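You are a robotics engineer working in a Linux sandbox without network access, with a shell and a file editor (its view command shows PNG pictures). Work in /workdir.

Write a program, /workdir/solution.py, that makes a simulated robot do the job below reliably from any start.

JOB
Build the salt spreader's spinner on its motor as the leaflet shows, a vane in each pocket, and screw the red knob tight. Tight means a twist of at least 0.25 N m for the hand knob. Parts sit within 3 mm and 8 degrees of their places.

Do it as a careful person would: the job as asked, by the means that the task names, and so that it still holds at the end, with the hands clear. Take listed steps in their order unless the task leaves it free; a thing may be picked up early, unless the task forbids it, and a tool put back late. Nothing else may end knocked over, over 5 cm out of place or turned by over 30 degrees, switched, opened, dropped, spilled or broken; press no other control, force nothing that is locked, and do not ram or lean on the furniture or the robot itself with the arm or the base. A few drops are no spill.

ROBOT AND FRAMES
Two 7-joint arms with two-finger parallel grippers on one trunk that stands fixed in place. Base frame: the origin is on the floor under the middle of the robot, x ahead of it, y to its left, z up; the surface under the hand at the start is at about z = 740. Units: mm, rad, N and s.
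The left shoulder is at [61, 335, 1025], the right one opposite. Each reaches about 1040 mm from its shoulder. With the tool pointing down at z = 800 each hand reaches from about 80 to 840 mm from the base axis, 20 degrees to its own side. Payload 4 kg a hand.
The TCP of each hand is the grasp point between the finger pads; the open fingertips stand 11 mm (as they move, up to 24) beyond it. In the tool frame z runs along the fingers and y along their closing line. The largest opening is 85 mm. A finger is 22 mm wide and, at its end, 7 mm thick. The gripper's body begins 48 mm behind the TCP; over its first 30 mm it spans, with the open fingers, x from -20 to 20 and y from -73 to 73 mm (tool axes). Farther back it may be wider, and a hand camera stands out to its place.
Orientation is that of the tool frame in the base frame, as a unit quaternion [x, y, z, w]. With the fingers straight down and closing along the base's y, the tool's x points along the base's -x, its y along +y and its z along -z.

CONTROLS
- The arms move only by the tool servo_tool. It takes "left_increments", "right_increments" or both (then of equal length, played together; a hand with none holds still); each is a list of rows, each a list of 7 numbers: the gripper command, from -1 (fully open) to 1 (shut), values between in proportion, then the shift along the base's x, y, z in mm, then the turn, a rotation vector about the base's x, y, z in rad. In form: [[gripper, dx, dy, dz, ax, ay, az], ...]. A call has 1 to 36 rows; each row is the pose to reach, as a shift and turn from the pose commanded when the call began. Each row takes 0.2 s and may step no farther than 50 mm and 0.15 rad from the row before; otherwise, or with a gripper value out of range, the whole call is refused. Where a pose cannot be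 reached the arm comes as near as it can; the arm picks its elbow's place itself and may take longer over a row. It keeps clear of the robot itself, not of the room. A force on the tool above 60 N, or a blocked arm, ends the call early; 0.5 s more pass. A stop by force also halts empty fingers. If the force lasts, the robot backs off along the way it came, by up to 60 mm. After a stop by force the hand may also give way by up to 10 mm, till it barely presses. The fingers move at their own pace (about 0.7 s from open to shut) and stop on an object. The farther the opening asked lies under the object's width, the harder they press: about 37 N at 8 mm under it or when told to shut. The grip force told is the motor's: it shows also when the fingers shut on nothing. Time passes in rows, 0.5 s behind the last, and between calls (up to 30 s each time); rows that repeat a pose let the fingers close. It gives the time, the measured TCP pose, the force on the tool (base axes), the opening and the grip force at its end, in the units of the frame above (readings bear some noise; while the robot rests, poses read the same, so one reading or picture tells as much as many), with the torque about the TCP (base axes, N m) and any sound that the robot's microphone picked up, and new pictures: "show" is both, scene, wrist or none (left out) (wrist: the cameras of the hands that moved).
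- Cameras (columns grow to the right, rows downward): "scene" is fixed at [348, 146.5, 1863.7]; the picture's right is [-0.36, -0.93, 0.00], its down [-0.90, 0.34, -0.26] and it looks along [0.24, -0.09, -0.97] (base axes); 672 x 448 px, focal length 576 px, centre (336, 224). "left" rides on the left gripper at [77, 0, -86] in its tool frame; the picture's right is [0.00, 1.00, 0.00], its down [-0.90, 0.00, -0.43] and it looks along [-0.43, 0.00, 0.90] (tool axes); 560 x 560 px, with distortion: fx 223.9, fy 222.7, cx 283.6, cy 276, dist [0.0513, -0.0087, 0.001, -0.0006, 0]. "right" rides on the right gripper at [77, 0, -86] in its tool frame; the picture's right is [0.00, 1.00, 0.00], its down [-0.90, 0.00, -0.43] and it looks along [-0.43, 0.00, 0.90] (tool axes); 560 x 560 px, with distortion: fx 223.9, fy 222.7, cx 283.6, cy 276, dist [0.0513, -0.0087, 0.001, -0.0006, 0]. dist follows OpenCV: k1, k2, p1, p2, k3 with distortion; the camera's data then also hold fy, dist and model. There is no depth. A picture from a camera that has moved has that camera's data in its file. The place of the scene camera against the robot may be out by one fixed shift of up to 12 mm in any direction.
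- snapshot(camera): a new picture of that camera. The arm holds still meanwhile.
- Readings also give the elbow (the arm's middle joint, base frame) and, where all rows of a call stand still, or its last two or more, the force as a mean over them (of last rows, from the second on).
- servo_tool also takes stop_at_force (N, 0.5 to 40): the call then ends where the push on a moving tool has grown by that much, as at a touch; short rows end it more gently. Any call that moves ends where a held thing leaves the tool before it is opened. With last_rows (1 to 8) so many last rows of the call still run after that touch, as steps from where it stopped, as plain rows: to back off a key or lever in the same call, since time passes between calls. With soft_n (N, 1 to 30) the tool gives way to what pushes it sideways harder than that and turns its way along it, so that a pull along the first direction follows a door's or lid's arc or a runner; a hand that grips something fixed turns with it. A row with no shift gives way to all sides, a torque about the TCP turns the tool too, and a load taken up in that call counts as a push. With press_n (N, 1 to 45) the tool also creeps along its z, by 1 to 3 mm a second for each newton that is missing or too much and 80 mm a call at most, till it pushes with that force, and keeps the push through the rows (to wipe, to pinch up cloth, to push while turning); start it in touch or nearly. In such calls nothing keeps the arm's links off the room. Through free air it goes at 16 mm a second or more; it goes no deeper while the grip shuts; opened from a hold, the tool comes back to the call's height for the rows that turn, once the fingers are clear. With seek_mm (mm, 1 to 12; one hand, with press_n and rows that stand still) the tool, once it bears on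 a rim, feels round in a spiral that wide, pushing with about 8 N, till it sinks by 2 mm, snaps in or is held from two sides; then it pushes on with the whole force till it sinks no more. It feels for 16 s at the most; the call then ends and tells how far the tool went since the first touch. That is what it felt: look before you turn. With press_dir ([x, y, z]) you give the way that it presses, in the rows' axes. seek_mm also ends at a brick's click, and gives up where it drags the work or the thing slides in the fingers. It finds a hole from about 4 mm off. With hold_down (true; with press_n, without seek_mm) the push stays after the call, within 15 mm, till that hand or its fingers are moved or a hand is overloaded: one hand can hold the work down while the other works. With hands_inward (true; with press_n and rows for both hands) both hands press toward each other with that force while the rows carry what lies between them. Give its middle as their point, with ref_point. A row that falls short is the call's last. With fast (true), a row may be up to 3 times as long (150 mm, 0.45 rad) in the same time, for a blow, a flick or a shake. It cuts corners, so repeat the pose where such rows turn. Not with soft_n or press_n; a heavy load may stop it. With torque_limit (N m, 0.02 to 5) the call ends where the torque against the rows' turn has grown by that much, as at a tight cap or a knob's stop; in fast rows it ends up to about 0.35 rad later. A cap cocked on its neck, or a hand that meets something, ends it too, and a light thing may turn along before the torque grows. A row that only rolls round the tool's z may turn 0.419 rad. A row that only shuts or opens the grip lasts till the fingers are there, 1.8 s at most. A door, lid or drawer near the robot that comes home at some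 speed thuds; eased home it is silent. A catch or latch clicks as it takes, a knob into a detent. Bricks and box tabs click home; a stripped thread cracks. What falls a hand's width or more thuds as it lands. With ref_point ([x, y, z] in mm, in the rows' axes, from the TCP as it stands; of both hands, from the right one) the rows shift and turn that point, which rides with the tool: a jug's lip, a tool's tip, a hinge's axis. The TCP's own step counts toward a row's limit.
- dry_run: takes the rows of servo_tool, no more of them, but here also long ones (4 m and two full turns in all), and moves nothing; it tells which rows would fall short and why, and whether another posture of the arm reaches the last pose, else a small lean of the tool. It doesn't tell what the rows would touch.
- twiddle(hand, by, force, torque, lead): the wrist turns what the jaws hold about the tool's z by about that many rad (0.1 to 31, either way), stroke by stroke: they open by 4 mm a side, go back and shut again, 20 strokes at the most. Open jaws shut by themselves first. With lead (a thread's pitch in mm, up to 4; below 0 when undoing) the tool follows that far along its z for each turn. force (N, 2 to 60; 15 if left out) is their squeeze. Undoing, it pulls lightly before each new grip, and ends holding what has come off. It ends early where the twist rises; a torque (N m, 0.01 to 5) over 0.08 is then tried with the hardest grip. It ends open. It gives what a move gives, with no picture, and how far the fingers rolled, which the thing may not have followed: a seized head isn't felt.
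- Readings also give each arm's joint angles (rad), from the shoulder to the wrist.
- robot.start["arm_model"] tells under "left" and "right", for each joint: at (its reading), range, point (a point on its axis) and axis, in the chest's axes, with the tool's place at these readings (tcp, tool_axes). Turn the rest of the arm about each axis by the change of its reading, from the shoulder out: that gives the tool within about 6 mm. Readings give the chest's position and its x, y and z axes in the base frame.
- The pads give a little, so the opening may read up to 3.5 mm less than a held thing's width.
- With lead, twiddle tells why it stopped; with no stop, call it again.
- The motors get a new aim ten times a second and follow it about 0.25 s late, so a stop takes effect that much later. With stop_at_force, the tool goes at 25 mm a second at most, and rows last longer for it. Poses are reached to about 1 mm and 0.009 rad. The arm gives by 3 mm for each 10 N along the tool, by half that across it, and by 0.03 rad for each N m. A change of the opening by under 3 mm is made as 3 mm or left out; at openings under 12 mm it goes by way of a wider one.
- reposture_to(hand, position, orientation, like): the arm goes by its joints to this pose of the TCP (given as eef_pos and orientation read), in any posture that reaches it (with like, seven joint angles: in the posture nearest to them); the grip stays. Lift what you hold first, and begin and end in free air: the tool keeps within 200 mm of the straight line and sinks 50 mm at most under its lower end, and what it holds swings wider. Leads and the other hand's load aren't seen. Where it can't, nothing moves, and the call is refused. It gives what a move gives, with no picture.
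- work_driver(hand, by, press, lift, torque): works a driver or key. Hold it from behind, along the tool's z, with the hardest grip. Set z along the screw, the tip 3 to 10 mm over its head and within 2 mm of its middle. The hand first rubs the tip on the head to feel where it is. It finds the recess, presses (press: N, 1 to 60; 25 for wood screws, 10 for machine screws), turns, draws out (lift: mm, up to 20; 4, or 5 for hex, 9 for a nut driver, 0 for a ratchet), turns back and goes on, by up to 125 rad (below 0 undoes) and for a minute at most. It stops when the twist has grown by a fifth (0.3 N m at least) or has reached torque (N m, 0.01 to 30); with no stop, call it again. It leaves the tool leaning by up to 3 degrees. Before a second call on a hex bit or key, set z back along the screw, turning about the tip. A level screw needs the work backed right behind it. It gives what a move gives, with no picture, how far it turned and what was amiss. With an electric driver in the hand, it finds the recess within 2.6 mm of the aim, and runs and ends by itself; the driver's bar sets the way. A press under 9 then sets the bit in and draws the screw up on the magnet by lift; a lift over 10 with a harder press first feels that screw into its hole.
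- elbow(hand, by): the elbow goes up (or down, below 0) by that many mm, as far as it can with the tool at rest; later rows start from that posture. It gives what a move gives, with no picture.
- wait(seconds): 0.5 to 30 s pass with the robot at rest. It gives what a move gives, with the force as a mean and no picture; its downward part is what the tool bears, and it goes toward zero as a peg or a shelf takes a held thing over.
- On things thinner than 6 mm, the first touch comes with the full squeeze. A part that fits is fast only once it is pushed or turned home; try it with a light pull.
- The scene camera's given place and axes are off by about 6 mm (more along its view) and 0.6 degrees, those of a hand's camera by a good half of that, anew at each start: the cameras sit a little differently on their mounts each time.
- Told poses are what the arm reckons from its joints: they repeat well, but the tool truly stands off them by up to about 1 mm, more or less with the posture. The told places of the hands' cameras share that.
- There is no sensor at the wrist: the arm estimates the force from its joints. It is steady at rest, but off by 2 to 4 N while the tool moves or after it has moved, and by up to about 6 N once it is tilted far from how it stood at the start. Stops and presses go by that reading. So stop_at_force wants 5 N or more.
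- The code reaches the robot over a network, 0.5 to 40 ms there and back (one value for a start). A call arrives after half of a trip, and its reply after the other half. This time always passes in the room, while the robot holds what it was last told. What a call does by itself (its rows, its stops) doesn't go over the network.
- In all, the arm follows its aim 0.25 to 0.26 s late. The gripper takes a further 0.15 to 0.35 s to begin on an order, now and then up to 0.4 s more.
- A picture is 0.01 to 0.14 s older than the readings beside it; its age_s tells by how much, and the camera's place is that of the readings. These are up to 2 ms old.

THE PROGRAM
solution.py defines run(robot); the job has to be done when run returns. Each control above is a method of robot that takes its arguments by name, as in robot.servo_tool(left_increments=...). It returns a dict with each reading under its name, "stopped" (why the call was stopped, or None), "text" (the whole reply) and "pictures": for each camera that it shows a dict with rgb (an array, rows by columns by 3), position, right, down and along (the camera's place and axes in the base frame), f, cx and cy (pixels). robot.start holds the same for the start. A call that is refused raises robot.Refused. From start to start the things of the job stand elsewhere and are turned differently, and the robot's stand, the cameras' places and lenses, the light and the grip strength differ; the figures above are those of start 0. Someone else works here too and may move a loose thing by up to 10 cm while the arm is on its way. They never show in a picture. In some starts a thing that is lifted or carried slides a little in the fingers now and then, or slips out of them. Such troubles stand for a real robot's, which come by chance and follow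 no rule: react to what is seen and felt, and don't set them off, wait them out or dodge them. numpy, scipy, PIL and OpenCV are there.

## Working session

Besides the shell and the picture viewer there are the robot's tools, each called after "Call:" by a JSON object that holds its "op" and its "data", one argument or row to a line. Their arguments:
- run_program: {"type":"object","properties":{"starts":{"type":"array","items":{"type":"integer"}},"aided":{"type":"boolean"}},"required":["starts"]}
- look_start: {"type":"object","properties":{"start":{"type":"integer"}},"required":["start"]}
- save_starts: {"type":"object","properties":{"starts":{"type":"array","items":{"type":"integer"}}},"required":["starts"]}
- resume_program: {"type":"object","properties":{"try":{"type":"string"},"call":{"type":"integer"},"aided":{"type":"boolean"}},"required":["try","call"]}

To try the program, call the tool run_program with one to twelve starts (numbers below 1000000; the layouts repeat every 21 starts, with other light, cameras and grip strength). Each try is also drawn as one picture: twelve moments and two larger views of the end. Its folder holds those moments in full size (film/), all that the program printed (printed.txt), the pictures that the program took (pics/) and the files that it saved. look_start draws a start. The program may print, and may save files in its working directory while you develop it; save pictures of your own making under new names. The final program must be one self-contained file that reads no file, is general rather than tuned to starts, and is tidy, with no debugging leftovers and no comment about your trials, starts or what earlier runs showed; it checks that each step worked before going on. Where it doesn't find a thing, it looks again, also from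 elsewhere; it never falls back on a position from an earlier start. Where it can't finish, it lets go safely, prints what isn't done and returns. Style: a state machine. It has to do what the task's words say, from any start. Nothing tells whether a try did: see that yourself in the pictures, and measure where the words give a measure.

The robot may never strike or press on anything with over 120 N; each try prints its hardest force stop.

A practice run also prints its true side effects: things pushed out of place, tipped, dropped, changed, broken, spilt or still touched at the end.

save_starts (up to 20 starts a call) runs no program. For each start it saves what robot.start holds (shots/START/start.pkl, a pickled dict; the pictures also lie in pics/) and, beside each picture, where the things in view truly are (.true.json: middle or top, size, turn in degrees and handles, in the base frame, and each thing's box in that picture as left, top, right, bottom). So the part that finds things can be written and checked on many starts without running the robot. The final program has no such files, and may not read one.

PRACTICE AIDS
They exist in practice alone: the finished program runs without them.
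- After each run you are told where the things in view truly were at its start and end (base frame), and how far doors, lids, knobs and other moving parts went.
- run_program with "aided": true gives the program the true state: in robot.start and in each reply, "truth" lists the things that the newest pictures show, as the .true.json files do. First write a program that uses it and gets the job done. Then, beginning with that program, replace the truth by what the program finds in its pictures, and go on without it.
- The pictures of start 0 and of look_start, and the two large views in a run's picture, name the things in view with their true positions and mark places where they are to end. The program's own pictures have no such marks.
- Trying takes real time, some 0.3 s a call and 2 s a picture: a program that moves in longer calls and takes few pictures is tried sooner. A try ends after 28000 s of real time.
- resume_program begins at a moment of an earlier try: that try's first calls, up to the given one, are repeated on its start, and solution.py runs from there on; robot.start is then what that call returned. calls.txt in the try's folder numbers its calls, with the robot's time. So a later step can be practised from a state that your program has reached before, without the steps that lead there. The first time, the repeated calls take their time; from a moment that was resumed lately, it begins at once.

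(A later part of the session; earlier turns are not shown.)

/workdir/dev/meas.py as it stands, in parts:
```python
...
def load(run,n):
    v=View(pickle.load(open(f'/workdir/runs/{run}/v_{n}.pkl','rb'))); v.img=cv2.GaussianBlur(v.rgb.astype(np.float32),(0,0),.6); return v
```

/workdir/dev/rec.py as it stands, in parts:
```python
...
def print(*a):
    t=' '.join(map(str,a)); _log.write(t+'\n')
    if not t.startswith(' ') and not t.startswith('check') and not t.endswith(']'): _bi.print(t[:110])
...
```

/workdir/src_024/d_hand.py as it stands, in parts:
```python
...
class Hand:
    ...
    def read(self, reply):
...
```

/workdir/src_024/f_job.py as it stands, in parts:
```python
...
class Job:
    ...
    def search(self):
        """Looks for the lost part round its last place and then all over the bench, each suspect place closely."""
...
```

```bash
cd /workdir; sed -n 1,290p src/f_job.py
```

```text
# ---------------------------------------------------------------- the job

class Step:
    """A step of the leaflet: a part and the height of its foot over the table when it sits."""

    def __init__(self, kind, seat, pocket=None):
        self.kind, self.seat, self.pocket = kind, seat, pocket
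        self.name = kind if pocket is None else f"vane {pocket + 1}"
        self.entry = POCKET_DEPTH if kind == "vane" else max(SHAFT_TOP - seat, 0)     # where its fit begins
        self.rise = 40.0 if kind == "vane" else STUD_TOP + 14 - seat                  # where it is clear

    def place(self, motor, bench):
        if self.pocket is None:
            return motor @ upright(0, 0, self.seat)
        turn = rot_z(self.pocket * PI / 2)
        return bench.built["disc"].pose @ Pose(turn @ [POCKET_MIDDLE, 0, DISC_FACE - POCKET_DEPTH], turn)


STEPS = [Step("seal", 45), Step("hub", 55), Step("disc", 75), *(Step("vane", 78, pocket) for pocket in (0, 1, 2, 3)),
         Step("cone", 84), Step("agitator", 118), Step("washer", 136), Step("knob", 144)]

PARKED = {"left": Stance([370, 400, 1010], -2.4, 0.1), "right": Stance([370, -400, 1010], 2.4, 0.1)}
# Heading, lean and distance of the pictures by which a camera is set against the motor.
MOTOR_VIEWS = [(3.0, -0.3, 260), (1.6, 0.15, 245), (1.57, 0.58, 210), (0, 0.58, 210), (0, 0.3, 250)]
# Points of the table under which the right hand looks for things, and its heading; the left hand mirrors them.
LOOKOUTS = [(450, -200, 0.0), (660, -260, 0.0), (400, -20, 0.0), (500, -330, -1.2), (560, -330, 1.4), (560, -180, 3.0)]
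SEARCH_POINTS = [(640, 0), (420, 0), (680, -260), (680, 260), (430, -290), (430, 290), (600, -480), (600, 480)]
TRIES_PER_STEP = 10
BETWEEN_FINGERS = np.array([4, 4, 0.1, 1e-4, 1e-4, 0.2])


class State(enum.Enum):
    FIND_MOTOR = enum.auto()
    SET_CAMERAS = enum.auto()
    SURVEY = enum.auto()
    CHOOSE = enum.auto()
    SHOVE = enum.auto()
    APPROACH = enum.auto()
    GRASP = enum.auto()
    CARRY = enum.auto()
    SET_DOWN = enum.auto()
    SLIDE_ON = enum.auto()
    SEAT_VANE = enum.auto()
    SCREW = enum.auto()
    CHECK = enum.auto()
    RECOVER = enum.auto()
    SEARCH = enum.auto()
    FINISH = enum.auto()
    END = enum.auto()


class Job:
    """The state machine. Each state is the method of its name, which returns the next state."""

    def __init__(self, robot):
        self.robot = robot
        self.hands = [Hand(robot, "right"), Hand(robot, "left")]
        self.hand = self.hands[0]   # the hand at work
        self.bench = Bench()
        self.steps = list(STEPS)
        self.plan = None
        self.held = None            # the pose of the plan's part in the tool frame, while it is held
        self.lost = None            # a part that has to be searched for, at its last known place
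        self.tight = False
        self.tries, self.failures = 0, []

    def run(self, state=State.FIND_MOTOR):
        while state is not State.END:
            try:
                state = getattr(self, state.name.lower())()
            except (Setback, self.robot.Refused) as setback:
                print(f"{state.name}: {setback}")
                self.tries += 1
                if state is State.FINISH:
                    break
                state = State.RECOVER if self.tries < TRIES_PER_STEP + 4 else State.FINISH
        if self.steps:
            print("Not done:", ", ".join(step.name for step in self.steps))
        else:
            print("The spinner is built and its knob is tight.")

    # ------------------------------------------------------------ helpers

    @property
    def step(self):
        return self.steps[0]

    @property
    def seat(self):
        return self.step.place(self.hand.motor, self.bench)

    def carried(self):
        """The held part where it is now, or None."""
        if self.held is None:
            return None
        self.plan.part.pose = self.hand.pose @ self.held
        return self.plan.part

    def still_held(self):
        return -5.5 < self.hand.gap - self.plan.width < 4.5 and self.hand.squeeze > 2

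    def make_sure_it_is_held(self):
        if not self.still_held():
            raise Setback(f"the {self.plan.part.kind} is not in the fingers")

    def let_go(self):
        part = self.carried()
        self.held = None
        self.hand.set_gap(self.plan.width + SLACK)
        return part

    def take_over(self, hand):
        """Sets that hand to work, with the other one out of its way."""
        for other in self.hands:
            if other is not hand and np.linalg.norm(other.pose.t - PARKED[other.side].t) > 20:
                self.hand = other
                self.travel(PARKED[other.side])
        self.hand = hand

    def travel(self, goal):
        """Takes the hand to the goal by a clear way. An arm that is wound up is first unwound where it parks."""
        hand, parked = self.hand, PARKED[self.hand.side]
        if hand.fell_short or hand.wound_up and self.held is None:
            self.steer(Stance(parked.t, hand.heading, parked.lean), hand.move)
            if hand.pose.t[2] > parked.t[2] - 40:
                hand.unwind(parked)
        self.steer(goal, hand.go)

    def steer(self, goal, move):
        hand, loaded = self.hand, self.held is not None
        balls = hand_balls(hand.gap)
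        if loaded:
            balls = np.vstack([balls, load_balls(self.plan.part.kind, self.held)])
        axis = self.bench.motor.pose.t if self.bench.motor else goal.t
        move(*route(hand, goal, balls, self.bench.things(), axis, loaded), pace=22.0 if loaded else 40.0)

    def look_from(self, stance):
        self.travel(stance)
        return self.hand.look()

    def lookouts(self):
        """Pictures of the bench from one place after the other."""
        for (x, y, heading), hand in itertools.product(LOOKOUTS, self.hands):
            stance = looking_at((x, hand.sign * y, TABLE_Z), 340, hand.sign * heading, 0.44)
            if hand.strain(stance) < np.inf:
                self.take_over(hand)
                yield self.look_from(stance)

    # ------------------------------------------------------------ getting to know the bench

    def find_motor(self):
        pictures = self.robot.start["pictures"]
        first = [View(pictures[hand.side], hand.pose.t, hand.gap, hand.mount) for hand in self.hands]
        for hand, view in zip(self.hands, first):
            hand.mount = mount_from_pads(view)
            if abs(hand.joints[0] - EASY_JOINTS[hand.side][0]) > 1.4:
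                hand.unwind(hand.stance)
        for view in itertools.chain(first, self.lookouts()):
            found = find(view, "motor")
            if found:
                self.bench.motor = found[0]
                return State.SET_CAMERAS
        print("The motor was not found.")
        return State.FINISH

    def set_cameras(self):
        """Sets each hand's camera, and its idea of the motor's place, by pictures from five sides."""
        bench = self.bench
        for hand in self.hands[::-1]:
            self.take_over(hand)
            shaft = bench.motor.pose.out([0, 0, 100])
            views = [self.look_from(within_reach(hand, looking_at(shaft, distance, hand.sign * heading, lean)))
                     for heading, lean, distance in MOTOR_VIEWS]
            motor = Thing("motor", upright(*bench.motor.pose.t[:2], TABLE_Z, bench.motor.pose.yaw))
            hand.mount = calibrate(hand.mount, views, [(view, motor) for view in views], (7, 5, 4, 3, 2, 2, 1.5, 1.5))
            if np.mean([Outline.of(view, motor).support(motor.pose) for view in views]) < 0.6:
                raise Setback("the pictures of the motor don't agree")
            hand.motor, bench.motor = upright(*motor.pose.t, motor.pose.yaw), motor
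            for view in views[::-1]:
                bench.leaflet = bench.leaflet or find_leaflet(view)
            for view in views[::-2]:
                bench.notice(view)
        return State.SURVEY

    def survey(self):
        """Looks from place after place till every part that is still needed is known."""
        bench, views = self.bench, self.lookouts()
        while bench.missing() or not bench.leaflet:
            view = next(views, None)
            if view is None:
                break
            bench.leaflet = bench.leaflet or find_leaflet(view)
            bench.notice(view)
        if bench.ready(self.step.kind):
            return State.CHOOSE
        doubted = [part for part in bench.loose if part.kind == self.step.kind]
        self.lost = doubted[0] if doubted else Thing(self.step.kind, bench.motor.pose)
        return State.SEARCH

    # ------------------------------------------------------------ taking a part

    def choose(self):
        """Picks the next part and the way to take it. One that has fallen or is hard to get at is first set aside."""
        self.plan = None
        if not self.steps or self.tries >= TRIES_PER_STEP:
            return State.FINISH
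        bench, step = self.bench, self.step
        parts = bench.ready(step.kind)
        if not parts:
            return State.SURVEY
        astray = [part for part in parts if not part.on_table] or self.under_spinner()
        if not astray:
            plans = [plan for hand in self.hands for part in parts for plan in grips(hand, part)]
            self.plan = best_plan(plans, step, bench, self.failures)
        for part in astray or parts:
            plans = (plan for hand in self.hands for plan in pinches(hand, part))
            self.plan = self.plan or best_plan(plans, step, bench, self.failures, free_spot(bench, part))
        if self.plan:
            return State.APPROACH
        self.lost = (astray or parts)[0]
        self.tries += 1
        self.plan = best_shove(self.hands, self.lost, bench)
        if self.plan is None:
            raise Setback(f"no way to get at the {self.lost.kind}")
        return State.SHOVE

    def shove(self):
        """Pushes a part that the fingers can't get round out into the open."""
        plan, hand = self.plan, self.plan.hand
        self.take_over(hand)
        hand.set_gap(0)
        self.travel(plan.pick.shifted(plan.away))
        hand.go(plan.pick, pace=5, stop_at_force=10)
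        hand.move(plan.pick.shifted(plan.push), pace=4, stop_at_force=15)
        plan.part.pose = plan.part.pose.shifted(hand.pose.t - plan.pick.t)
        hand.go(hand.stance.shifted(plan.away), pace=12)
        return State.SEARCH

    def under_spinner(self):
        """Before the disc goes on, the loose parts that it and its vanes would put out of easy reach."""
        motor = self.bench.motor

        def hemmed_in(part):
            toward = 6 * unit(part.pose.t - motor.pose.t)
            spinner = [motor] + [Thing("disc", motor.pose.shifted(UP * z + toward)) for z in (75, 87, 99)]
            return all(pick_effort(plan, spinner) > 6 for hand in self.hands for plan in grips(hand, part))

        return [part for part in self.bench.loose if self.step.kind == "disc" != part.kind and not part.doubted
                and flat_distance(part.pose.t, motor.pose.t) < 190 and hemmed_in(part)]

    def approach(self):
        """Goes over the part and looks at it from close by."""
        plan, part = self.plan, self.plan.part
        self.take_over(plan.hand)
        self.hand.set_gap(plan.width + SLACK)
        stood = part.on_table
        self.bench.notice(self.look_from(plan.pick.shifted(plan.away)), wanted=part if stood else None)
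        if part.doubted or part not in self.bench.loose:
            print(f"The {part.kind} is not where it was.")
            self.tries += 0.5
            return State.CHOOSE
        self.aim_at_part()
        return State.GRASP

    def aim_at_part(self):
        plan = self.plan
        plan.follow()
        if pick_effort(plan, self.bench.things(plan.part), spare=-1.0) == np.inf:
            raise Setback(f"no room to take the {plan.part.kind} this way")

    def grasp(self):
        plan, hand, part = self.plan, self.hand, self.plan.part
        hand.go(plan.pick.shifted(0.7 * plan.away), pace=15)
        hand.go(plan.pick, pace=5, stop_at_force=10)
        if part.on_table:
            self.sight_between_fingers()
        hand.set_gap(plan.width - 4.5 if part.kind == "seal" else 0)
        self.make_sure_it_is_held()
        self.bench.loose.remove(part)
        if part.kind == "vane" and plan.spot is None:
            part.pose = Pose(part.pose.t, rot_z(wrap(hand.heading - part.pose.yaw, PI)) @ part.pose.R)
        self.held = hand.pose.inverse() @ part.pose
        self.held.t[1] = 0.0
        if part.kind == "knob" and on_shaft(part, hand.motor):
            self.unscrew()
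        hand.go(plan.pick.shifted(plan.away), pace=12)
        return State.CARRY
```

```bash
cd /workdir; sed -n 291,551p src/f_job.py; cat dev/rec.py
```

```text
    def sight_between_fingers(self):
        part, view = self.plan.part, self.hand.look()
        seen = refine([view], place_roughly(view, Thing(part.kind, part.pose), 5), BETWEEN_FINGERS)
        if not believable(view, seen, least_shown=0.2, leeway=0.16):
            raise Setback(f"the {part.kind} is not between the fingers")
        part.pose = seen.pose
        self.aim_at_part()
        if self.hand.off(self.plan.pick.pose, 1.7):
            self.hand.go(self.plan.pick, pace=2)

    def unscrew(self):
        """Undoes the knob in the fingers till it lifts off the stud."""
        hand, self.tight = self.hand, False
        for _ in range(6):
            if hand.twiddle(-1):
                hand.set_gap(0)
                if not hand.move(hand.stance.raised(16), pace=3, stop_at_force=12):
                    return
        self.let_go()
        raise Setback("the knob does not come off")

    # ------------------------------------------------------------ putting it in its place

    def carry(self):
        plan = self.plan
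        cost, stance = best_release(plan, self.held, self.step, self.bench)
        if cost == np.inf:
            raise Setback(f"the {plan.part.kind} can't be set down as it is held")
        self.travel(stance)
        self.make_sure_it_is_held()
        if plan.spot is not None:
            return State.SET_DOWN
        return {"knob": State.SCREW, "vane": State.SEAT_VANE}.get(plan.part.kind, State.SLIDE_ON)

    def set_down(self):
        """Sets the part on its free spot, and looks how it has come to rest."""
        plan, hand = self.plan, self.hand
        self.tries += 0.5
        down = setting_down(plan, self.held, hand.heading)
        hand.go(down.raised(HOVER - 15), pace=15)
        hand.move(down.raised(-0.5), pace=4, stop_at_force=8)
        self.make_sure_it_is_held()
        part = self.let_go()
        if part.pose.tilt > 0.15:
            hand.set_gap(MAX_GAP)
        hand.go(hand.stance.raised(HOVER), pace=15)
        if plan.seen.tilt > 0.01 or part.pose.tilt > 0.05:
            self.lost = part
            return State.SEARCH
        part.pose, part.seen_from = upright(*part.pose.t[:2], TABLE_Z, part.pose.yaw), np.inf
        self.bench.loose.append(part)
        self.bench.notice(hand.look(), wanted=part)
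        return State.CHOOSE

    def sight_in_hand(self):
        """Looks how the part lies in the fingers now, and returns the picture."""
        hand, part = self.hand, self.carried()
        view, level = hand.look(), rot_z(hand.heading)
        spin = 0.005 if part.kind in ("vane", "knob") else 0.15
        sink = 0.2 if part.kind == "vane" else 1.5      # the pocket's edges below it mislead about a vane's height
        kept = refine([view], Thing(part.kind, part.pose), np.array([0.3, 0.3, 0.2, 0.003, 0.003, 0.005]), axes=level)
        slid = place_roughly(view, Thing(part.kind, part.pose), 6)
        refine([view], slid, np.array([4, 0.4, sink, 0.003, 0.005, spin]), reaches=(4, 3, 2, 2, 1.5, 1.5), axes=level)
        seen = slid if slid.score > kept.score + 0.06 else kept
        if seen.score < 0.45:
            raise Setback(f"the {part.kind} does not lie well in the fingers")
        self.held = hand.pose.inverse() @ seen.pose
        return view

    def line_up(self):
        """Brings the part right over its seat. Returns the stance in which it sits."""
        hand = self.hand
        seated = placing(self.held, self.seat, hand.heading, self.plan.part.shape.period)
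        hand.go(seated.at_height(hand.pose.t[2]))
        return seated

    def lower(self, seated):
        """Lowers the part till it bears, slowly where its fit begins. Returns how much too high it stands."""
        hand, entry = self.hand, self.step.entry
        for height, pace, force in ((entry + 5, 4, 8), (max(entry - 7, -2), 1.5, 8), (-2, 4, 14)):
            if hand.pose.t[2] - seated.t[2] > height + 2.5:
                if hand.move(seated.raised(height), pace=pace, stop_at_force=force):
                    break
        self.make_sure_it_is_held()
        return hand.pose.t[2] - seated.t[2]

    def slide_on(self):
        """Lowers the part down the shaft, feeling for the way in where it catches."""
        hand, step = self.hand, self.step
        self.sight_in_hand()
        seated = self.line_up()
        for _ in range(2):
            if self.lower(seated) < np.clip(step.entry - 12, 2.5, 7):
                return State.CHECK
            hand.feel_in(3)
            seated = hand.stance.at_height(seated.t[2])
        if self.lower(seated) < max(step.entry - 10, 9):
            return State.CHECK
        raise Setback(f"the {step.kind} does not go on")

    def seat_vane(self):
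        """Lowers the vane into its pocket and slides it against each end wall, so that both its ends drop in."""
        hand = self.hand
        hand.go(hand.stance.raised(22 - self.step.rise), pace=12)
        self.sight_disc(self.sight_in_hand())
        if self.lower(self.line_up()) > 4:
            hand.feel_in(3)
        outward, middle = self.seat.R[:, 0], hand.pose.t
        for way in (-outward, outward):
            hand.scrape(16 * way, stop_at_force=12)
            hand.scrape((middle - hand.pose.t) * [1, 1, 0])
        return State.CHECK

    def sight_disc(self, *views):
        """Measures the disc anew, as it has some play on the shaft."""
        disc = self.bench.built["disc"]
        others = [*self.bench.things(disc), *filter(None, [self.carried()])]
        spread = np.array([2, 2, 1, 0.005, 0.005, 0.08])
        seen = refine(views, Thing("disc", disc.pose), spread, others, (6, 4, 3, 2, 1.5, 1.5))
        if seen.score < 0.6:
            raise Setback("the disc does not show")
        disc.pose = upright(*seen.pose.t, seen.pose.yaw)

    def screw(self):
        """Sets the knob on the stud and turns it down, stroke by stroke, till it bears the full twist."""
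        hand = self.hand
        self.sight_in_hand()
        seated = placing(self.held, self.seat, hand.heading)
        hand.go(seated.raised(self.step.rise - 8), pace=5)
        hand.move(seated, pace=1.5, stop_at_force=6)
        self.make_sure_it_is_held()
        for _ in range(7):
            stopped = hand.twiddle(1)
            hand.go(Stance(seated.t, hand.heading, 0), pace=3)
            if stopped:
                self.tight = hand.finds_tight()
                if self.tight:
                    return State.CHECK
        self.let_go()
        raise Setback("the knob does not draw tight")

    def check(self):
        """Lets go, draws back and looks from above and from the side whether the part sits."""
        hand, step, bench = self.hand, self.step, self.bench
        part = self.let_go()
        bench.loose.append(part)
        hand.go(hand.stance.raised(max(step.rise, 45)), pace=12)
        views = [hand.look(), self.look_from(side_view(hand, part, bench.things()))]
        if step.kind == "vane":
            self.sight_disc(*views)
        sight_on_seat(views, part, self.seat, bench.things(part))
        if not self.tick_off(part):
            raise Setback(f"the {step.kind} does not sit")
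        return State.CHOOSE

    def tick_off(self, part):
        """Counts the step as done if the part sits at its seat."""
        step = self.step
        ends = [[0, 0, 0]] if step.pocket is None else [[-34, 0, 0], [34, 0, 0]]
        error = min((part.pose.out(order) - self.seat.out(ends) for order in (ends, ends[::-1])), key=np.linalg.norm)
        print("check", step.name, error.ravel(), part.score)
        if part.score < 0.55 or np.abs(error[:, :2]).max() > 3.2 or not -6 < error[:, 2].max() < 3.5:
            return False
        if part.kind != step.kind or step.kind == "knob" and not self.tight:
            return False
        self.bench.loose.remove(part)
        self.bench.built[step.name] = part
        self.steps.pop(0)
        self.tries, self.failures = 0, []
        return True

    # ------------------------------------------------------------ setbacks and the end

    def recover(self):
        """Backs off. A part that is still held is tried again, or set aside for a new grip; any other is sought."""
        plan, hand = self.plan, self.hand
        holding = self.held is not None and self.still_held()
        if plan and not holding:
            self.lost = self.carried() or plan.part
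            self.held = None
            hand.set_gap(max(plan.width + SLACK, hand.gap))
        self.back_off()
        if plan:
            self.failures.append((hand.side, plan.pick.heading))
        if holding:
            if len(self.failures) > 1 and not hand.fell_short:
                plan.spot = free_spot(self.bench, self.carried())
            return State.CARRY
        if self.bench.motor is None:
            return State.FINISH
        if any(hand.motor is None for hand in self.hands):
            return State.SET_CAMERAS
        return State.SEARCH if self.lost else State.CHOOSE

    def back_off(self):
        """Draws the hand back along the way by which it came to a part, or else up and clear of the shaft."""
        plan, hand = self.plan, self.hand
        if plan and np.linalg.norm(hand.pose.t - plan.pick.t) < np.linalg.norm(plan.away) - 5:
            hand.move(plan.pick.shifted(plan.away), pace=10)
        elif plan and flat_distance(hand.pose.t, hand.motor.t) < 30:
            hand.move(hand.stance.at_height(max(TABLE_Z + STUD_TOP + 45, hand.pose.t[2])), pace=8)
        else:
            hand.move(hand.stance.raised(30), pace=10)

    def look_round(self, point, distance):
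        """Pictures of the place round the point from several sides."""
        hand = self.hand if abs(point[1]) < 60 else self.hands[int(point[1] > 0)]
        stances = views_round(hand, point, distance, self.bench.things())
        if len(stances) < 2:
            return []
        self.take_over(hand)
        hand.set_gap(MAX_GAP)
        return [self.look_from(stance) for stance in stances]

    def search(self):
        """Looks for the lost part round its last place and then all over the bench, each suspect place closely."""
        bench, kind, last = self.bench, self.lost.kind, self.lost.middle
        bench.loose = [part for part in bench.loose if part is not self.lost]
        self.plan, looked_at = None, []
        for x, y in [last[:2], *sorted(SEARCH_POINTS, key=lambda point: flat_distance(point, last))]:
            point = np.array([x, y, TABLE_Z + (60 if flat_distance((x, y), bench.motor.pose.t) < 110 else 15)])
            views = self.look_round(point, 300)
            for view in views:
                bench.notice(view, but=kind)
            for place in suspects(views, kind, bench.sure(), point) if views else ():
                if kind in bench.missing() and all(np.linalg.norm(place - other) > 20 for other in looked_at):
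                    looked_at.append(place)
                    self.look_closely(kind, place)
            if kind not in bench.missing():
                break
        self.lost = None
        if kind in bench.missing() and not bench.ready(kind):
            print(f"The {kind} was not found.")
            return State.FINISH
        return State.CHOOSE

    def look_closely(self, kind, place):
        """Enters the part if it lies at that place. It may have dropped right onto its seat."""
        views = self.look_round(place, 200)
        part = find_anyhow(views, kind, self.bench.sure(), place) if views else None
        if part:
            if part.pose.tilt < 0.12 and part.pose.t[2] < TABLE_Z + 3.5:
                part.pose = upright(*part.pose.t[:2], TABLE_Z, part.pose.yaw)
            self.bench.add(part)
            self.tick_off(part)

    def finish(self):
        """Puts down what is still held, and takes both hands clear."""
        if self.held is not None:
            self.hand.move(self.hand.stance.at_height(TABLE_Z + 15), pace=4, stop_at_force=8)
            self.let_go()
            self.back_off()
        for hand in (self.hand, *self.hands):
            self.hand = hand
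            if np.linalg.norm(hand.pose.t - PARKED[hand.side].t) > 20:
                self.travel(PARKED[hand.side])
        return State.END


def run(robot):
    Job(robot).run()


import pickle as _pk, time as _time
np.set_printoptions(precision=2,suppress=True,linewidth=200)
import builtins as _bi
_log=open('log.txt','w',buffering=1); _calls=[0]
def print(*a):
    t=' '.join(map(str,a)); _log.write(t+'\n')
    if not t.startswith(' ') and not t.startswith('check') and not t.endswith(']'): _bi.print(t[:110])
def _pack(o,memo):
    if isinstance(o,(list,tuple)): return type(o)(_pack(x,memo) for x in o)
    if isinstance(o,dict): return {k:_pack(x,memo) for k,x in o.items()}
    if type(o).__name__ in ('Job','Hand','Bench','Thing','Pose','Plan','Stance','Step','Grip'):
        if id(o) not in memo:
            memo[id(o)]=d={'__c':type(o).__name__}
            d.update({k:_pack(x,memo) for k,x in o.__dict__.items() if k not in('robot','shape','_r')})
        return memo[id(o)]
    return o
def _unpack(d,robot,memo):
    if isinstance(d,(list,tuple)): return type(d)(_unpack(x,robot,memo) for x in d)
    if isinstance(d,dict) and '__c' in d:
        if id(d) not in memo:
            c=globals()[d['__c']]; o=memo[id(d)]=c.__new__(c)
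            if c is Job: o.__init__(robot)
            if c is Bench: o.__init__()
            o.__dict__.update({k:_unpack(x,robot,memo) for k,x in d.items() if k!='__c'})
            if c in(Job,Hand): o.robot=robot
            if c is Thing: o.shape=SHAPES[o.kind]
        return memo[id(d)]
    if isinstance(d,dict): return {k:_unpack(x,robot,memo) for k,x in d.items()}
    return d
class _Counted:
    def __init__(s,r): s._r=r; s.start=r.start; s.Refused=r.Refused
    def __getattr__(s,n):
        f=getattr(s._r,n)
        def g(**k):
            _calls[0]+=1; r=f(**k)
            if n=='twiddle': print('    twiddle',k,r['stopped'],[l for l in r['text'].split('\n') if any(w in l for w in('rolled','strokes',k['hand']+'_eef',k['hand']+'_wrist'))])
            return r
        return g
_run=run
def run(robot): _run(_Counted(robot))
_n=[0]; _job=[None]; _t=[0.0]
_SHORT={'shaft seal':'seal','drive hub':'hub','spinner disc':'disc','spinner vane':'vane','clamp cone':'cone','salt agitator':'agitator','thrust washer':'washer','hand knob':'knob'}
def _rec(self):
    r=self.robot.snapshot(camera=self.side); p=dict(r['pictures'][self.side])
    v=View(p,self.pose.t,self.gap,self.mount); _n[0]+=1; v.n=_n[0]; J=_job[0]
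    p.update(tcp=v.tool.t,R=v.tool.R,gap=v.gap,mount=self.mount,truth=r.get('truth'),side=self.side,state=J._state,
             things=[(t.kind,t.pose.t,t.pose.R,t.doubted) for t in J.bench.things()],held=None if J.held is None else (J.plan.part.kind,J.held.t,J.held.R),
             lost=J.lost and (J.lost.kind,J.lost.pose.t),part=J.plan and (J.plan.part.kind,J.plan.part.pose.t,J.plan.part.pose.R))
    _pk.dump(p,open(f'v_{_n[0]:03d}.pkl','wb'))
    s=f'    look {v.n}'
    if J._state=='search' and r.get('truth'):
        s+=' '+str([(x['centre'],x['yaw'],x['tilt']) for x in r['truth'] if _SHORT.get(x['name'])==J.lost.kind and not any(np.linalg.norm(t.middle-x['centre'])<4 for t in J.bench.things())])
    elif J.plan and r.get('truth'):
        q=(self.pose@J.held) if J.held is not None else J.plan.part.pose
        T=[x for x in r['truth'] if _SHORT.get(x['name'])==J.plan.part.kind]
        if T:
            x=min(T,key=lambda x:flat_distance(x['centre'],q.t)); s+=f" true {x['centre']} yaw {x['yaw']} tilt {x['tilt']} | mine {q.out([0,0,J.plan.part.shape.height/2])} {np.degrees(q.yaw):.1f} tilt {np.degrees(q.tilt):.1f}"
    print(s); return v
Hand.look=_rec
_send=Hand.send
def _s(self,poses,**o):
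    st=_send(self,poses,**o); r=self._r
    t=[l for l in r['text'].split('\n') if not any(w in l for w in ('_eef','_orien','_ft_','_wrist','_finger','_grasp','_joint','_elbow','chest','allow a turn','mean force','time:','truth'))]
    print(f"    {self.side[0]} t={r['time']:.0f} n={len(poses)} {self.pose.t} h={self.heading:.2f} l={self.stance.lean:.2f} err={self.pose.t-poses[-1].t} F={np.array(r[self.side+'_ft_force'])} gap={self.gap} sq={self.squeeze} tq={self.torque} j={self.joints[[0,4,5,6]]} {o if o else ''} {' '.join(t)[:150]}")
    return st
Hand.send=_s
_read=Hand.read
def _r(self,reply): self._r=reply; return _read(self,reply)
Hand.read=_r
def _wrap(name):
    f=getattr(Job,name)
    def g(self):
        _job[0]=self; self._state=name; t0=_time.process_time(); print(f'{name.upper()} @{_calls[0]} [{self.steps[0].name if self.steps else ""}]')
        _pk.dump((name,_pack(self,{})),open(f'job_{_calls[0]:03d}_{name}.pkl','wb'))
        try: return f(self)
        finally:
            if name=='choose' and self.plan: p=self.plan; print(f'  plan {p.hand.side} {p.part.kind} {p.part.pose.t} h={p.pick.heading:.2f} l={p.pick.lean:.2f} cost={p.cost:.1f} w={p.width} away={p.away} spot={p.spot}')
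            if name in('set_cameras',):
                for h in self.hands: print('  mount',h.side,h.mount[:3],np.degrees(h.mount[3:]),h.motor and (h.motor.t,np.degrees(h.motor.yaw).round(2)))
                for t in self.bench.things(): print('  ',t.kind,t.pose.t,round(np.degrees(t.pose.yaw)),round(t.score,2),t.doubted)
            if _time.process_time()-t0>3: print(f'  cpu {_time.process_time()-t0:.1f}')
    setattr(Job,name,g)
for _x in State:
    if _x is not State.END: _wrap(_x.name.lower())
_fa=find_anyhow
def find_anyhow(views,kind,known,place):
    part=_fa(views,kind,known,place)
    print(f'found {part.kind} {part.middle.round()} t{np.degrees(part.pose.tilt):.0f} s{part.score:.2f}.' if part else f'  nothing at {place}'); return part
```

```bash
cd /workdir; python - <<'E'
import re,glob,numpy as np
D={'r':[], 'l':[]}
for f in glob.glob('runs/024_*/log.txt'):
    for l in open(f):
        m=re.match(r'\s+([rl]) t=.* h=(\S+) l=(\S+) .* j=\[(.*?)\]',l)
        if m:
            j=list(map(float,m[4].split())); s=1 if m[1]=='r' else -1
            D[m[1]].append((s*float(m[2])-j[3],f,j[0]))
for k,v in D.items():
    a=np.array([x[0] for x in v]); print(k,len(a),np.percentile(a,[0,1,10,50,90,99,100]).round(2))
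    print({x[1] for x in v if abs(x[0]-0.5)>2.2})
E
python - <<'E'
import pickle,glob
for f in sorted(glob.glob('/workdir/shots/*/start.pkl')):
    s=pickle.load(open(f,'rb')); print(f.split('/')[-2],s['left_joint angles'],s['right_joint angles'])
E
python -m pyflakes --version; python -m flake8 --version; python -m vulture --version
```

```text
r 2329 [-2.21 -1.26 -0.55  0.19  0.64  1.11  5.99]
{'runs/024_start107/log.txt', 'runs/024_start110/log.txt'}
l 621 [-1.13 -1.   -0.33  0.3   0.64  1.08  1.75]
set()
0 [0.253, 0.358, -0.422, 1.222, 0.145, 1.592, 2.492] [2.072, -0.473, 1.278, 1.609, 0.456, 1.669, 2.36]
1 [0.024, 0.368, -0.674, 1.438, 0.23, 1.414, 2.442] [-0.883, 0.55, -1.468, 1.595, 0.548, 1.496, 2.527]
10 [0.122, 0.278, -0.461, 1.276, 0.122, 1.616, 2.581] [-0.77, 0.531, -1.421, 1.452, 0.524, 1.595, 2.529]
11 [-0.141, 0.454, -0.675, 1.351, 0.281, 1.431, 2.618] [-0.648, 0.59, -1.37, 1.473, 0.576, 1.543, 2.438]
12 [0.197, 0.365, -0.471, 1.398, 0.168, 1.417, 2.473] [-0.511, 0.534, -1.192, 1.398, 0.489, 1.531, 2.492]
13 [0.562, 0.115, -0.051, 1.382, 0.005, 1.644, 2.527] [-0.752, 0.59, -1.478, 1.468, 0.588, 1.604, 2.456]
14 [0.01, 0.234, -0.524, 1.278, 0.117, 1.658, 2.63] [-0.243, 0.468, -0.803, 1.388, 0.333, 1.426, 2.588]
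15 [0.309, 0.391, -0.389, 1.271, 0.145, 1.51, 2.463] [-0.789, 0.529, -1.436, 1.449, 0.524, 1.607, 2.536]
16 [0.298, 0.363, -0.375, 1.169, 0.131, 1.63, 2.498] [-0.688, 0.592, -1.422, 1.466, 0.586, 1.574, 2.44]
17 [0.635, 0.187, -0.042, 1.299, 0.007, 1.658, 2.466] [-0.342, 0.337, -1.035, 1.443, 0.288, 1.522, 2.459]
18 [-0.232, 0.497, -0.848, 1.344, 0.368, 1.463, 2.545] [-0.738, 0.529, -1.396, 1.436, 0.52, 1.595, 2.524]
19 [0.672, 0.202, -0.017, 1.316, 0.003, 1.621, 2.456] [-0.337, 0.309, -0.995, 1.421, 0.258, 1.548, 2.499]
2 [0.012, 0.353, -0.677, 1.4, 0.22, 1.466, 2.459] [-0.517, 0.286, -1.145, 1.422, 0.262, 1.595, 2.534]
3 [0.265, 0.356, -0.405, 1.223, 0.138, 1.588, 2.496] [-0.506, 0.269, -1.119, 1.358, 0.243, 1.66, 2.564]
4 [0.003, 0.325, -0.637, 1.44, 0.192, 1.438, 2.501] [-0.094, 0.229, -0.634, 1.281, 0.136, 1.674, 2.628]
5 [0.286, 0.143, -0.396, 1.4, 0.054, 1.609, 2.464] [-0.346, 0.319, -0.983, 1.543, 0.265, 1.422, 2.489]
6 [0.33, 0.394, -0.374, 1.236, 0.14, 1.536, 2.459] [2.068, -0.468, 1.278, 1.599, 0.45, 1.677, 2.368]
7 [0.126, 0.258, -0.41, 1.393, 0.101, 1.511, 2.611] [-0.637, 0.49, -1.23, 1.464, 0.463, 1.506, 2.559]
8 [0.201, 0.353, -0.463, 1.342, 0.155, 1.484, 2.489] [-0.517, 0.305, -1.169, 1.436, 0.279, 1.581, 2.51]
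9 [0.119, 0.26, -0.436, 1.271, 0.108, 1.634, 2.608] [-0.723, 0.569, -1.391, 1.515, 0.56, 1.522, 2.473]
python3.13: No module named pyflakes
python3.13: No module named flake8
python3.13: No module named vulture
```

```bash
cd /workdir; grep -n -m14 "" runs/024_start107/log.txt | cut -c1-220; grep -m8 "^    r " runs/024_start107/log.txt | cut -c1-220; echo; python - <<'E'
import re
for f in ['runs/024_start110/log.txt','runs/024_start107/log.txt']:
  L=open(f).read().split('\n')
  for i,l in enumerate(L):
    m=re.match(r'\s+([rl]) t=.* h=(\S+) l=(\S+) .* j=\[(.*?)\]',l)
    if m:
        j=list(map(float,m[4].split())); s=1 if m[1]=='r' else -1
        if abs(s*float(m[2])-j[3]-0.5)>2.2: print(f,i,l[:200])
E
head -12 runs/024_start107/calls.txt | cut -c1-250; ls runs/024_start107 | head -5
```

```text
1:FIND_MOTOR @0 [seal]
2:SET_CAMERAS @0 [seal]
3:    r t=3 n=7 [ 370.  -399.8 1009.8] h=2.40 l=0.10 err=[ 0.   0.2 -0.2] F=[ 0.3 -1.   1.8] gap=85.1 sq=0.0 tq=-0.06 j=[ 0.86 -0.54  1.48 -2.89]  
4:    l t=5 n=7 [583.7 -11.5 972. ] h=-3.00 l=-0.30 err=[-0.4  -0.19  0.4 ] F=[ 0.2 -0.7 -0.5] gap=85.1 sq=0.2 tq=0.16 j=[0.47 0.56 1.16 2.03]  
5:    look 1
6:    l t=8 n=13 [660.8  -7.8 977.9] h=-1.60 l=0.15 err=[0.31 0.68 0.09] F=[0.8 0.4 0.6] gap=85.1 sq=0.0 tq=0.09 j=[0.39 0.15 1.62 1.06]  
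7:    look 2
8:    l t=10 n=5 [660.6  45.2 934.6] h=-1.57 l=0.58 err=[-0.09  0.22  0.64] F=[-0.4  0.2  2.3] gap=85.1 sq=0.0 tq=-0.03 j=[-0.06 -0.12  1.08  1.33]  
9:    look 3
10:    l t=13 n=14 [615.    0.1 934.6] h=0.00 l=0.57 err=[-0.36  0.49  0.64] F=[-1.2  0.  -1.8] gap=85.1 sq=0.1 tq=0.28 j=[ 1.11 -0.13  0.55 -0.56]  
11:    look 4
12:    l t=15 n=4 [648.8   0.3 981.9] h=0.00 l=0.30 err=[-0.05  0.69 -0.52] F=[-1.3 -1.9 -0.4] gap=85.1 sq=0.0 tq=0.21 j=[ 0.75 -0.13  1.15 -0.47]  
13:    look 5
14:    l t=27 n=21 [ 369.7  400.3 1010.1] h=-2.40 l=0.10 err=[-0.3  0.3  0.1] F=[-1.9 -0.5  3.5] gap=85.1 sq=0.1 tq=0.14 j=[-0.35 -0.04  1.25  2.68]  
    r t=3 n=7 [ 370.  -399.8 1009.8] h=2.40 l=0.10 err=[ 0.   0.2 -0.2] F=[ 0.3 -1.   1.8] gap=85.1 sq=0.0 tq=-0.06 j=[ 0.86 -0.54  1.48 -2.89]  
    r t=31 n=13 [551.9 -50.  977.5] h=2.92 l=-0.24 err=[-31.79 -60.62   4.64] F=[-2.1  1.5  1.3] gap=85.1 sq=0.2 tq=-0.09 j=[ 1.19 -1.45  1.92 -3.06]  right hand out of reach, approached as far as the arm can: row 11 (ro
    r t=32 n=4 [ 550.9  -51.2 1006.8] h=2.93 l=-0.24 err=[-1.  -1.2 -0.7] F=[-0.4 -0.6  0.6] gap=85.1 sq=0.1 tq=0.0 j=[ 1.13 -1.52  2.05 -3.06]  
    r t=36 n=11 [ 369.2 -399.  1009.4] h=2.93 l=0.10 err=[-0.8  1.  -0.6] F=[-0.1 -1.2 -0.6] gap=85.1 sq=0.0 tq=-0.12 j=[ 0.82 -0.67  1.66 -2.14]  
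    r t=51 n=2 [ 370.1 -400.2 1010.3] h=2.40 l=0.10 err=[ 0.1 -0.2  0.3] F=[ 1.  -0.9  1. ] gap=85.1 sq=0.0 tq=-0.08 j=[-0.84  0.07  1.25  2.55]  
    r t=74 n=13 [583.3  10.9 972.3] h=3.00 l=-0.30 err=[-0.27  0.23 -0.55] F=[-1.9 -2.   1.6] gap=85.1 sq=0.0 tq=0.06 j=[0.36 0.75 1.24 1.93]  
    r t=77 n=13 [660.2   7.8 978.6] h=1.60 l=0.14 err=[ 0.24 -0.04 -0.46] F=[0.9 1.1 1. ] gap=85.1 sq=0.0 tq=0.0 j=[0.36 0.36 1.66 1.02]  
    r t=79 n=5 [660.7 -45.7 935.2] h=1.57 l=0.57 err=[ 0.54 -0.08 -0.01] F=[-1.3 -0.1  5.5] gap=85.1 sq=0.1 tq=-0.2 j=[-0.14  0.15  1.08  1.19]  

runs/024_start110/log.txt 370     r t=510 n=15 [ 616.2 -375.4  826.8] h=-0.54 l=0.50 err=[0.11 0.63 0.02] F=[-1.1  0.4  1.6] gap=45.1 sq=0.1 tq=0.03 j=[-0.35 -1.71 -0.68  1.33]  
runs/024_start110/log.txt 373     r t=511 n=3 [ 615.7 -375.5  810.3] h=-0.55 l=0.50 err=[0.12 0.21 0.02] F=[-0.7  0.8  2.7] gap=45.1 sq=0.0 tq=0.06 j=[-0.33 -1.65 -0.67  1.26]  
runs/024_start110/log.txt 377     r t=516 n=6 [ 615.1 -375.2  827.3] h=-0.54 l=0.50 err=[ 0.07 -0.3   0.56] F=[-0.2  2.2 -1.4] gap=31.9 sq=40.2 tq=-0.42 j=[-0.33 -1.71 -0.66  1.33]  
runs/024_start110/log.txt 379     r t=522 n=27 [655.9  -3.2 943.7] h=0.78 l=0.50 err=[-0.46  0.46 -0.22] F=[-1.9 -0.7  0.9] gap=31.9 sq=40.7 tq=-0.12 j=[-0.12 -2.09 -0.93  2.81]  
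runs/024_start110/log.txt 382     r t=524 n=2 [655.9  -3.6 943.9] h=0.78 l=0.50 err=[-0.29  0.13  0.2 ] F=[-1.8 -0.7  0.9] gap=31.9 sq=40.1 tq=-0.12 j=[-0.12 -2.09 -0.93  2.81]  
runs/024_start110/log.txt 383     r t=525 n=7 [656.2  -3.3 919.8] h=0.78 l=0.49 err=[ 0.01  0.43 -0.26] F=[-2.5  1.   0.9] gap=31.9 sq=40.1 tq=-0.08 j=[-0.12 -2.05 -0.88  2.77] {'stop_at_force': 8} 
runs/024_start110/log.txt 384     r t=528 n=9 [655.8  -4.  907.9] h=0.78 l=0.49 err=[-0.39 -0.27 -0.16] F=[-1.2 -0.8  1.9] gap=31.9 sq=40.0 tq=0.04 j=[-0.11 -2.03 -0.86  2.76] {'stop_at_force': 8} 
runs/024_start110/log.txt 385     r t=530 n=6 [656.5  -4.  889.9] h=0.78 l=0.50 err=[ 0.31 -0.27  1.84] F=[-2.  -0.8  3.6] gap=31.9 sq=40.2 tq=-0.16 j=[-0.11 -2.   -0.82  2.73] {'stop_at_force': 14} 
runs/024_start110/log.txt 387     r t=531 n=2 [655.9  -3.5 888.2] h=0.79 l=0.50 err=[-0.29  0.23  0.14] F=[-0.3  1.6  1.3] gap=45.1 sq=0.1 tq=0.03 j=[-0.11 -2.   -0.82  2.74]  
runs/024_start110/log.txt 388     r t=532 n=6 [656.1  -3.4 942.7] h=0.79 l=0.50 err=[0.2 0.1 0.5] F=[-1.5  1.7  0.8] gap=45.1 sq=0.1 tq=-0.24 j=[-0.12 -2.08 -0.93  2.81]  
runs/024_start110/log.txt 390     r t=536 n=14 [ 369.7 -399.9 1010.4] h=0.79 l=0.10 err=[-0.3  0.1  0.4] F=[0.3 1.  0.2] gap=45.1 sq=0.0 tq=-0.17 j=[-1.22 -2.26 -1.68  3.  ]  
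runs/024_start107/log.txt 2     r t=3 n=7 [ 370.  -399.8 1009.8] h=2.40 l=0.10 err=[ 0.   0.2 -0.2] F=[ 0.3 -1.   1.8] gap=85.1 sq=0.0 tq=-0.06 j=[ 0.86 -0.54  1.48 -2.89]  
runs/024_start107/log.txt 14     r t=31 n=13 [551.9 -50.  977.5] h=2.92 l=-0.24 err=[-31.79 -60.62   4.64] F=[-2.1  1.5  1.3] gap=85.1 sq=0.2 tq=-0.09 j=[ 1.19 -1.45  1.92 -3.06]  right hand out of reach, approached as far as the
runs/024_start107/log.txt 33     r t=32 n=4 [ 550.9  -51.2 1006.8] h=2.93 l=-0.24 err=[-1.  -1.2 -0.7] F=[-0.4 -0.6  0.6] gap=85.1 sq=0.1 tq=0.0 j=[ 1.13 -1.52  2.05 -3.06]  
runs/024_start107/log.txt 35     r t=36 n=11 [ 369.2 -399.  1009.4] h=2.93 l=0.10 err=[-0.8  1.  -0.6] F=[-0.1 -1.2 -0.6] gap=85.1 sq=0.0 tq=-0.12 j=[ 0.82 -0.67  1.66 -2.14]  
1 2.9 s servo_tool
2 5.0 s servo_tool
3 5.1 s snapshot
4 8.3 s servo_tool
5 8.3 s snapshot
6 9.9 s servo_tool
7 10.0 s snapshot
8 13.3 s servo_tool
9 13.4 s snapshot
10 14.8 s servo_tool
11 14.8 s snapshot
12 27.3 s servo_tool
calls.txt
film
film.png
job_000_find_motor.pkl
job_000_set_cameras.pkl
```

Call:
{"op": "save_starts", "data": {
  "starts": [107]
}}

```text
shots/107: start.pkl, pics/000_scene.true.json, pics/000_right.true.json, pics/000_left.true.json
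```

```bash
cd /workdir; python - <<'E'
import pickle,glob
s=pickle.load(open('/workdir/shots/107/start.pkl','rb')); print(s['left_joint angles'],s['right_joint angles'],s['right_eef_pos'],s['right_orientation'],s['right_elbow'])
E
grep -h "^check" runs/024_*/log.txt | grep vane | cut -c1-100 | awk '{print}' | python -c "
import sys,re
zs=[]
for l in sys.stdin:
    v=list(map(float,re.search(r'\[(.*?)\]',l)[1].split())); zs.append(max(v[2],v[5]))
print(sorted(zs))
"
grep -h "torque_limit" runs/024_*/log.txt -B1 | cut -c1-260 | head -40
```

```text
[0.056, 0.333, -0.607, 1.37, 0.188, 1.496, 2.491] [0.653, 0.482, 1.204, 1.477, -0.449, 1.487, -2.592] [495.5, -374.9, 1057.5] [0.0, 1.0, -0.001, 0.001] [224.8, -216.0, 1395.1]
[-79.66, -78.85, -78.35, -78.3, -78.14, -70.08, -2.4, -2.36, -1.97, -1.92, -1.72, -1.62, -1.57, -1.5, -1.39, -1.37, -1.18, -0.92, -0.78, -0.76, -0.73, -0.7, -0.66, -0.58, -0.44, -0.37, -0.33, -0.27, -0.23, -0.22, -0.2, -0.06, -0.0, 0.08, 0.13, 0.16, 0.21, 0.22, 0.24, 0.53, 0.62, 0.79, 0.85, 0.89, 1.04, 1.06, 1.12, 1.13, 1.27, 1.55, 1.56, 1.75, 1.81, 2.26, 4.59, 5.6]
    l t=840 n=2 [660.    0.  917.4] h=-1.98 l=-0.00 err=[ 0.29 -0.13  0.11] F=[-0.8 -1.3 -0.5] gap=41.7 sq=23.4 tq=0.02 j=[0.46 0.19 1.58 1.43]  
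    l t=841 n=3 [659.9  -0.4 917.3] h=-2.02 l=-0.00 err=[-0.1 -0.4 -0.1] F=[-1.5  0.  -1.4] gap=41.7 sq=23.8 tq=-0.3 j=[0.46 0.19 1.58 1.47] {'torque_limit': 0.5} stopped in row 2 (left hand): the torque grew by the amount asked; the commanded pose is now the 
--
    l t=751 n=2 [659.1   0.  914.6] h=-0.50 l=-0.00 err=[-0.03 -0.15  0.42] F=[2.7 0.8 1.6] gap=41.6 sq=24.8 tq=0.22 j=[0.5  0.01 1.58 0.  ]  
    l t=753 n=3 [659.    0.3 914.4] h=-0.69 l=-0.00 err=[-0.1  0.3 -0.2] F=[ 0.4 -1.  -0.1] gap=41.2 sq=23.7 tq=0.41 j=[0.49 0.03 1.58 0.18] {'torque_limit': 0.5} 
--
    l t=769 n=2 [658.8   0.7 914.1] h=-0.78 l=0.00 err=[-0.33  0.55 -0.08] F=[ 1.7 -0.7  1. ] gap=41.2 sq=24.7 tq=-0.1 j=[0.49 0.04 1.56 0.26]  
    l t=770 n=3 [658.9   0.6 914.1] h=-0.81 l=0.00 err=[ 0.1 -0.1  0. ] F=[ 0.3  1.1 -0.3] gap=40.7 sq=25.0 tq=-0.34 j=[0.49 0.04 1.56 0.29] {'torque_limit': 0.5} stopped in row 2 (left hand): the torque grew by the amount asked; the commanded pose is now the 
--
    l t=881 n=2 [660.3  -0.2 918.8] h=-0.33 l=0.00 err=[ 0.32 -0.21 -0.18] F=[-1.8 -1.2  1.3] gap=41.6 sq=34.9 tq=0.0 j=[ 0.5  -0.01  1.58 -0.17]  
    l t=883 n=3 [660.3  -0.2 918.6] h=-0.50 l=0.00 err=[ 0.   0.  -0.2] F=[-0.1  0.8  0.6] gap=41.6 sq=34.0 tq=-0.25 j=[ 0.5   0.01  1.58 -0.  ] {'torque_limit': 0.5} stopped in row 3 (left hand): the torque grew by the amount asked; the commanded pose is now 
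--
    l t=711 n=2 [659.9  -0.2 916.2] h=-1.96 l=0.00 err=[0.68 0.03 0.25] F=[1.8 2.6 2.2] gap=41.7 sq=31.6 tq=0.26 j=[0.46 0.16 1.58 1.41]  
    l t=712 n=3 [659.7  -0.4 916.2] h=-2.05 l=0.00 err=[-0.2 -0.2  0. ] F=[ 1.9  1.  -0.2] gap=41.7 sq=32.0 tq=-0.25 j=[0.46 0.17 1.58 1.5 ] {'torque_limit': 0.5} stopped in row 3 (left hand): the torque grew by the amount asked; the commanded pose is now the 
--
    l t=755 n=2 [660.3  -0.6 916.5] h=-1.15 l=0.00 err=[0.04 0.14 0.34] F=[-0.7  1.1  0.6] gap=41.5 sq=34.3 tq=-0.05 j=[0.48 0.07 1.59 0.63]  
    l t=756 n=3 [660.2  -0.6 916.5] h=-1.20 l=-0.00 err=[-0.1  0.   0. ] F=[-0.5 -1.7 -1.8] gap=41.2 sq=34.6 tq=-0.14 j=[0.48 0.08 1.59 0.67] {'torque_limit': 0.5} stopped in row 2 (left hand): the torque grew by the amount asked; the commanded pose is now the
--
    l t=811 n=2 [660.3  -0.1 917.6] h=-0.43 l=0.00 err=[-0.27 -0.02  0.08] F=[ 1.1 -0.3 -1.4] gap=41.6 sq=40.6 tq=-0.14 j=[ 0.5   0.    1.57 -0.07]  
    l t=812 n=3 [660.3  -0.1 917.4] h=-0.46 l=0.00 err=[ 0.   0.  -0.2] F=[ 0.7 -1.3 -1.2] gap=41.6 sq=40.5 tq=-0.35 j=[ 0.5   0.    1.57 -0.04] {'torque_limit': 0.5} stopped in row 2 (left hand): the torque grew by the amount asked; the commanded pose is now 
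--
    l t=696 n=2 [659.7  -0.3 916.8] h=-0.43 l=0.00 err=[-0.04  0.34  0.35] F=[-2.  -0.3  1.6] gap=41.3 sq=39.3 tq=-0.44 j=[ 0.5   0.    1.57 -0.08]  
    l t=697 n=3 [659.7  -0.3 916.6] h=-0.45 l=0.00 err=[ 0.   0.  -0.2] F=[-1.3 -0.2  1.7] gap=41.3 sq=38.5 tq=-0.8 j=[ 0.5   0.01  1.58 -0.05] {'torque_limit': 0.5} stopped in row 2 (left hand): the torque grew by the amount asked; the commanded pose is now t
--
    l t=774 n=2 [659.9  -1.8 916.5] h=-1.32 l=-0.00 err=[-0.11 -0.06  0.17] F=[2.5 0.  0.8] gap=41.1 sq=42.3 tq=0.15 j=[0.48 0.1  1.59 0.79]  
    l t=775 n=3 [659.8  -1.8 916.4] h=-1.42 l=-0.00 err=[-0.1  0.  -0.1] F=[1.7 0.9 2.4] gap=41.1 sq=42.4 tq=-0.45 j=[0.48 0.11 1.59 0.88] {'torque_limit': 0.5} stopped in row 3 (left hand): the torque grew by the amount asked; the commanded pose is now the me
--
    l t=930 n=2 [660.1  -0.7 916.4] h=-1.97 l=0.00 err=[ 0.42  0.04 -0.12] F=[4.3 0.7 0. ] gap=41.6 sq=27.8 tq=-0.17 j=[0.46 0.19 1.57 1.41]  
    l t=931 n=3 [660.1  -0.8 916.3] h=-1.99 l=0.00 err=[ 0.  -0.1 -0.1] F=[ 4.4 -0.7  2.2] gap=41.6 sq=27.8 tq=-0.68 j=[0.46 0.19 1.58 1.44] {'torque_limit': 0.5} stopped in row 2 (left hand): the torque grew by the amount asked; the commanded pose is now the 
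--
    l t=740 n=2 [659.7  -1.2 916.9] h=-1.92 l=0.00 err=[ 0.43 -0.2   0.04] F=[-1.9 -0.2  2.2] gap=41.5 sq=26.8 tq=0.13 j=[0.46 0.18 1.59 1.37]  
    l t=741 n=3 [659.8  -0.8 916.8] h=-2.12 l=-0.00 err=[ 0.1  0.4 -0.1] F=[-2.2  0.1  1.3] gap=41.2 sq=26.0 tq=0.26 j=[0.46 0.21 1.59 1.56] {'torque_limit': 0.5} 
--
    l t=756 n=2 [659.6  -0.7 916.9] h=-2.27 l=-0.00 err=[0.33 0.3  0.04] F=[-3.7  0.1  0.8] gap=40.9 sq=26.7 tq=-0.05 j=[0.45 0.23 1.59 1.71]  
    l t=757 n=3 [659.8  -0.4 916.9] h=-2.43 l=-0.00 err=[0.2 0.3 0. ] F=[-2.4  2.2 -0.1] gap=41.5 sq=26.9 tq=-0.24 j=[0.45 0.24 1.59 1.86] {'torque_limit': 0.5} stopped in row 3 (left hand): the torque grew by the amount asked; the commanded pose is now the me
--
    l t=849 n=2 [660.3  -0.  916.5] h=-0.63 l=0.00 err=[-0.09  0.21  0.15] F=[-0.2  0.8  1.8] gap=40.9 sq=21.7 tq=-0.2 j=[0.49 0.02 1.57 0.12]  
    l t=850 n=3 [660.3  -0.1 916.5] h=-0.72 l=0.00 err=[ 0.  -0.1  0. ] F=[ 1.3  0.6 -0.6] gap=41.2 sq=21.7 tq=-0.67 j=[0.49 0.03 1.57 0.21] {'torque_limit': 0.5} stopped in row 3 (left hand): the torque grew by the amount asked; the commanded pose is now the 
--
    l t=958 n=2 [659.7  -0.8 917. ] h=-2.06 l=-0.00 err=[0.49 0.46 0.06] F=[ 1.1 -0.5  1.6] gap=41.6 sq=30.7 tq=0.33 j=[0.46 0.19 1.58 1.51]  
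```

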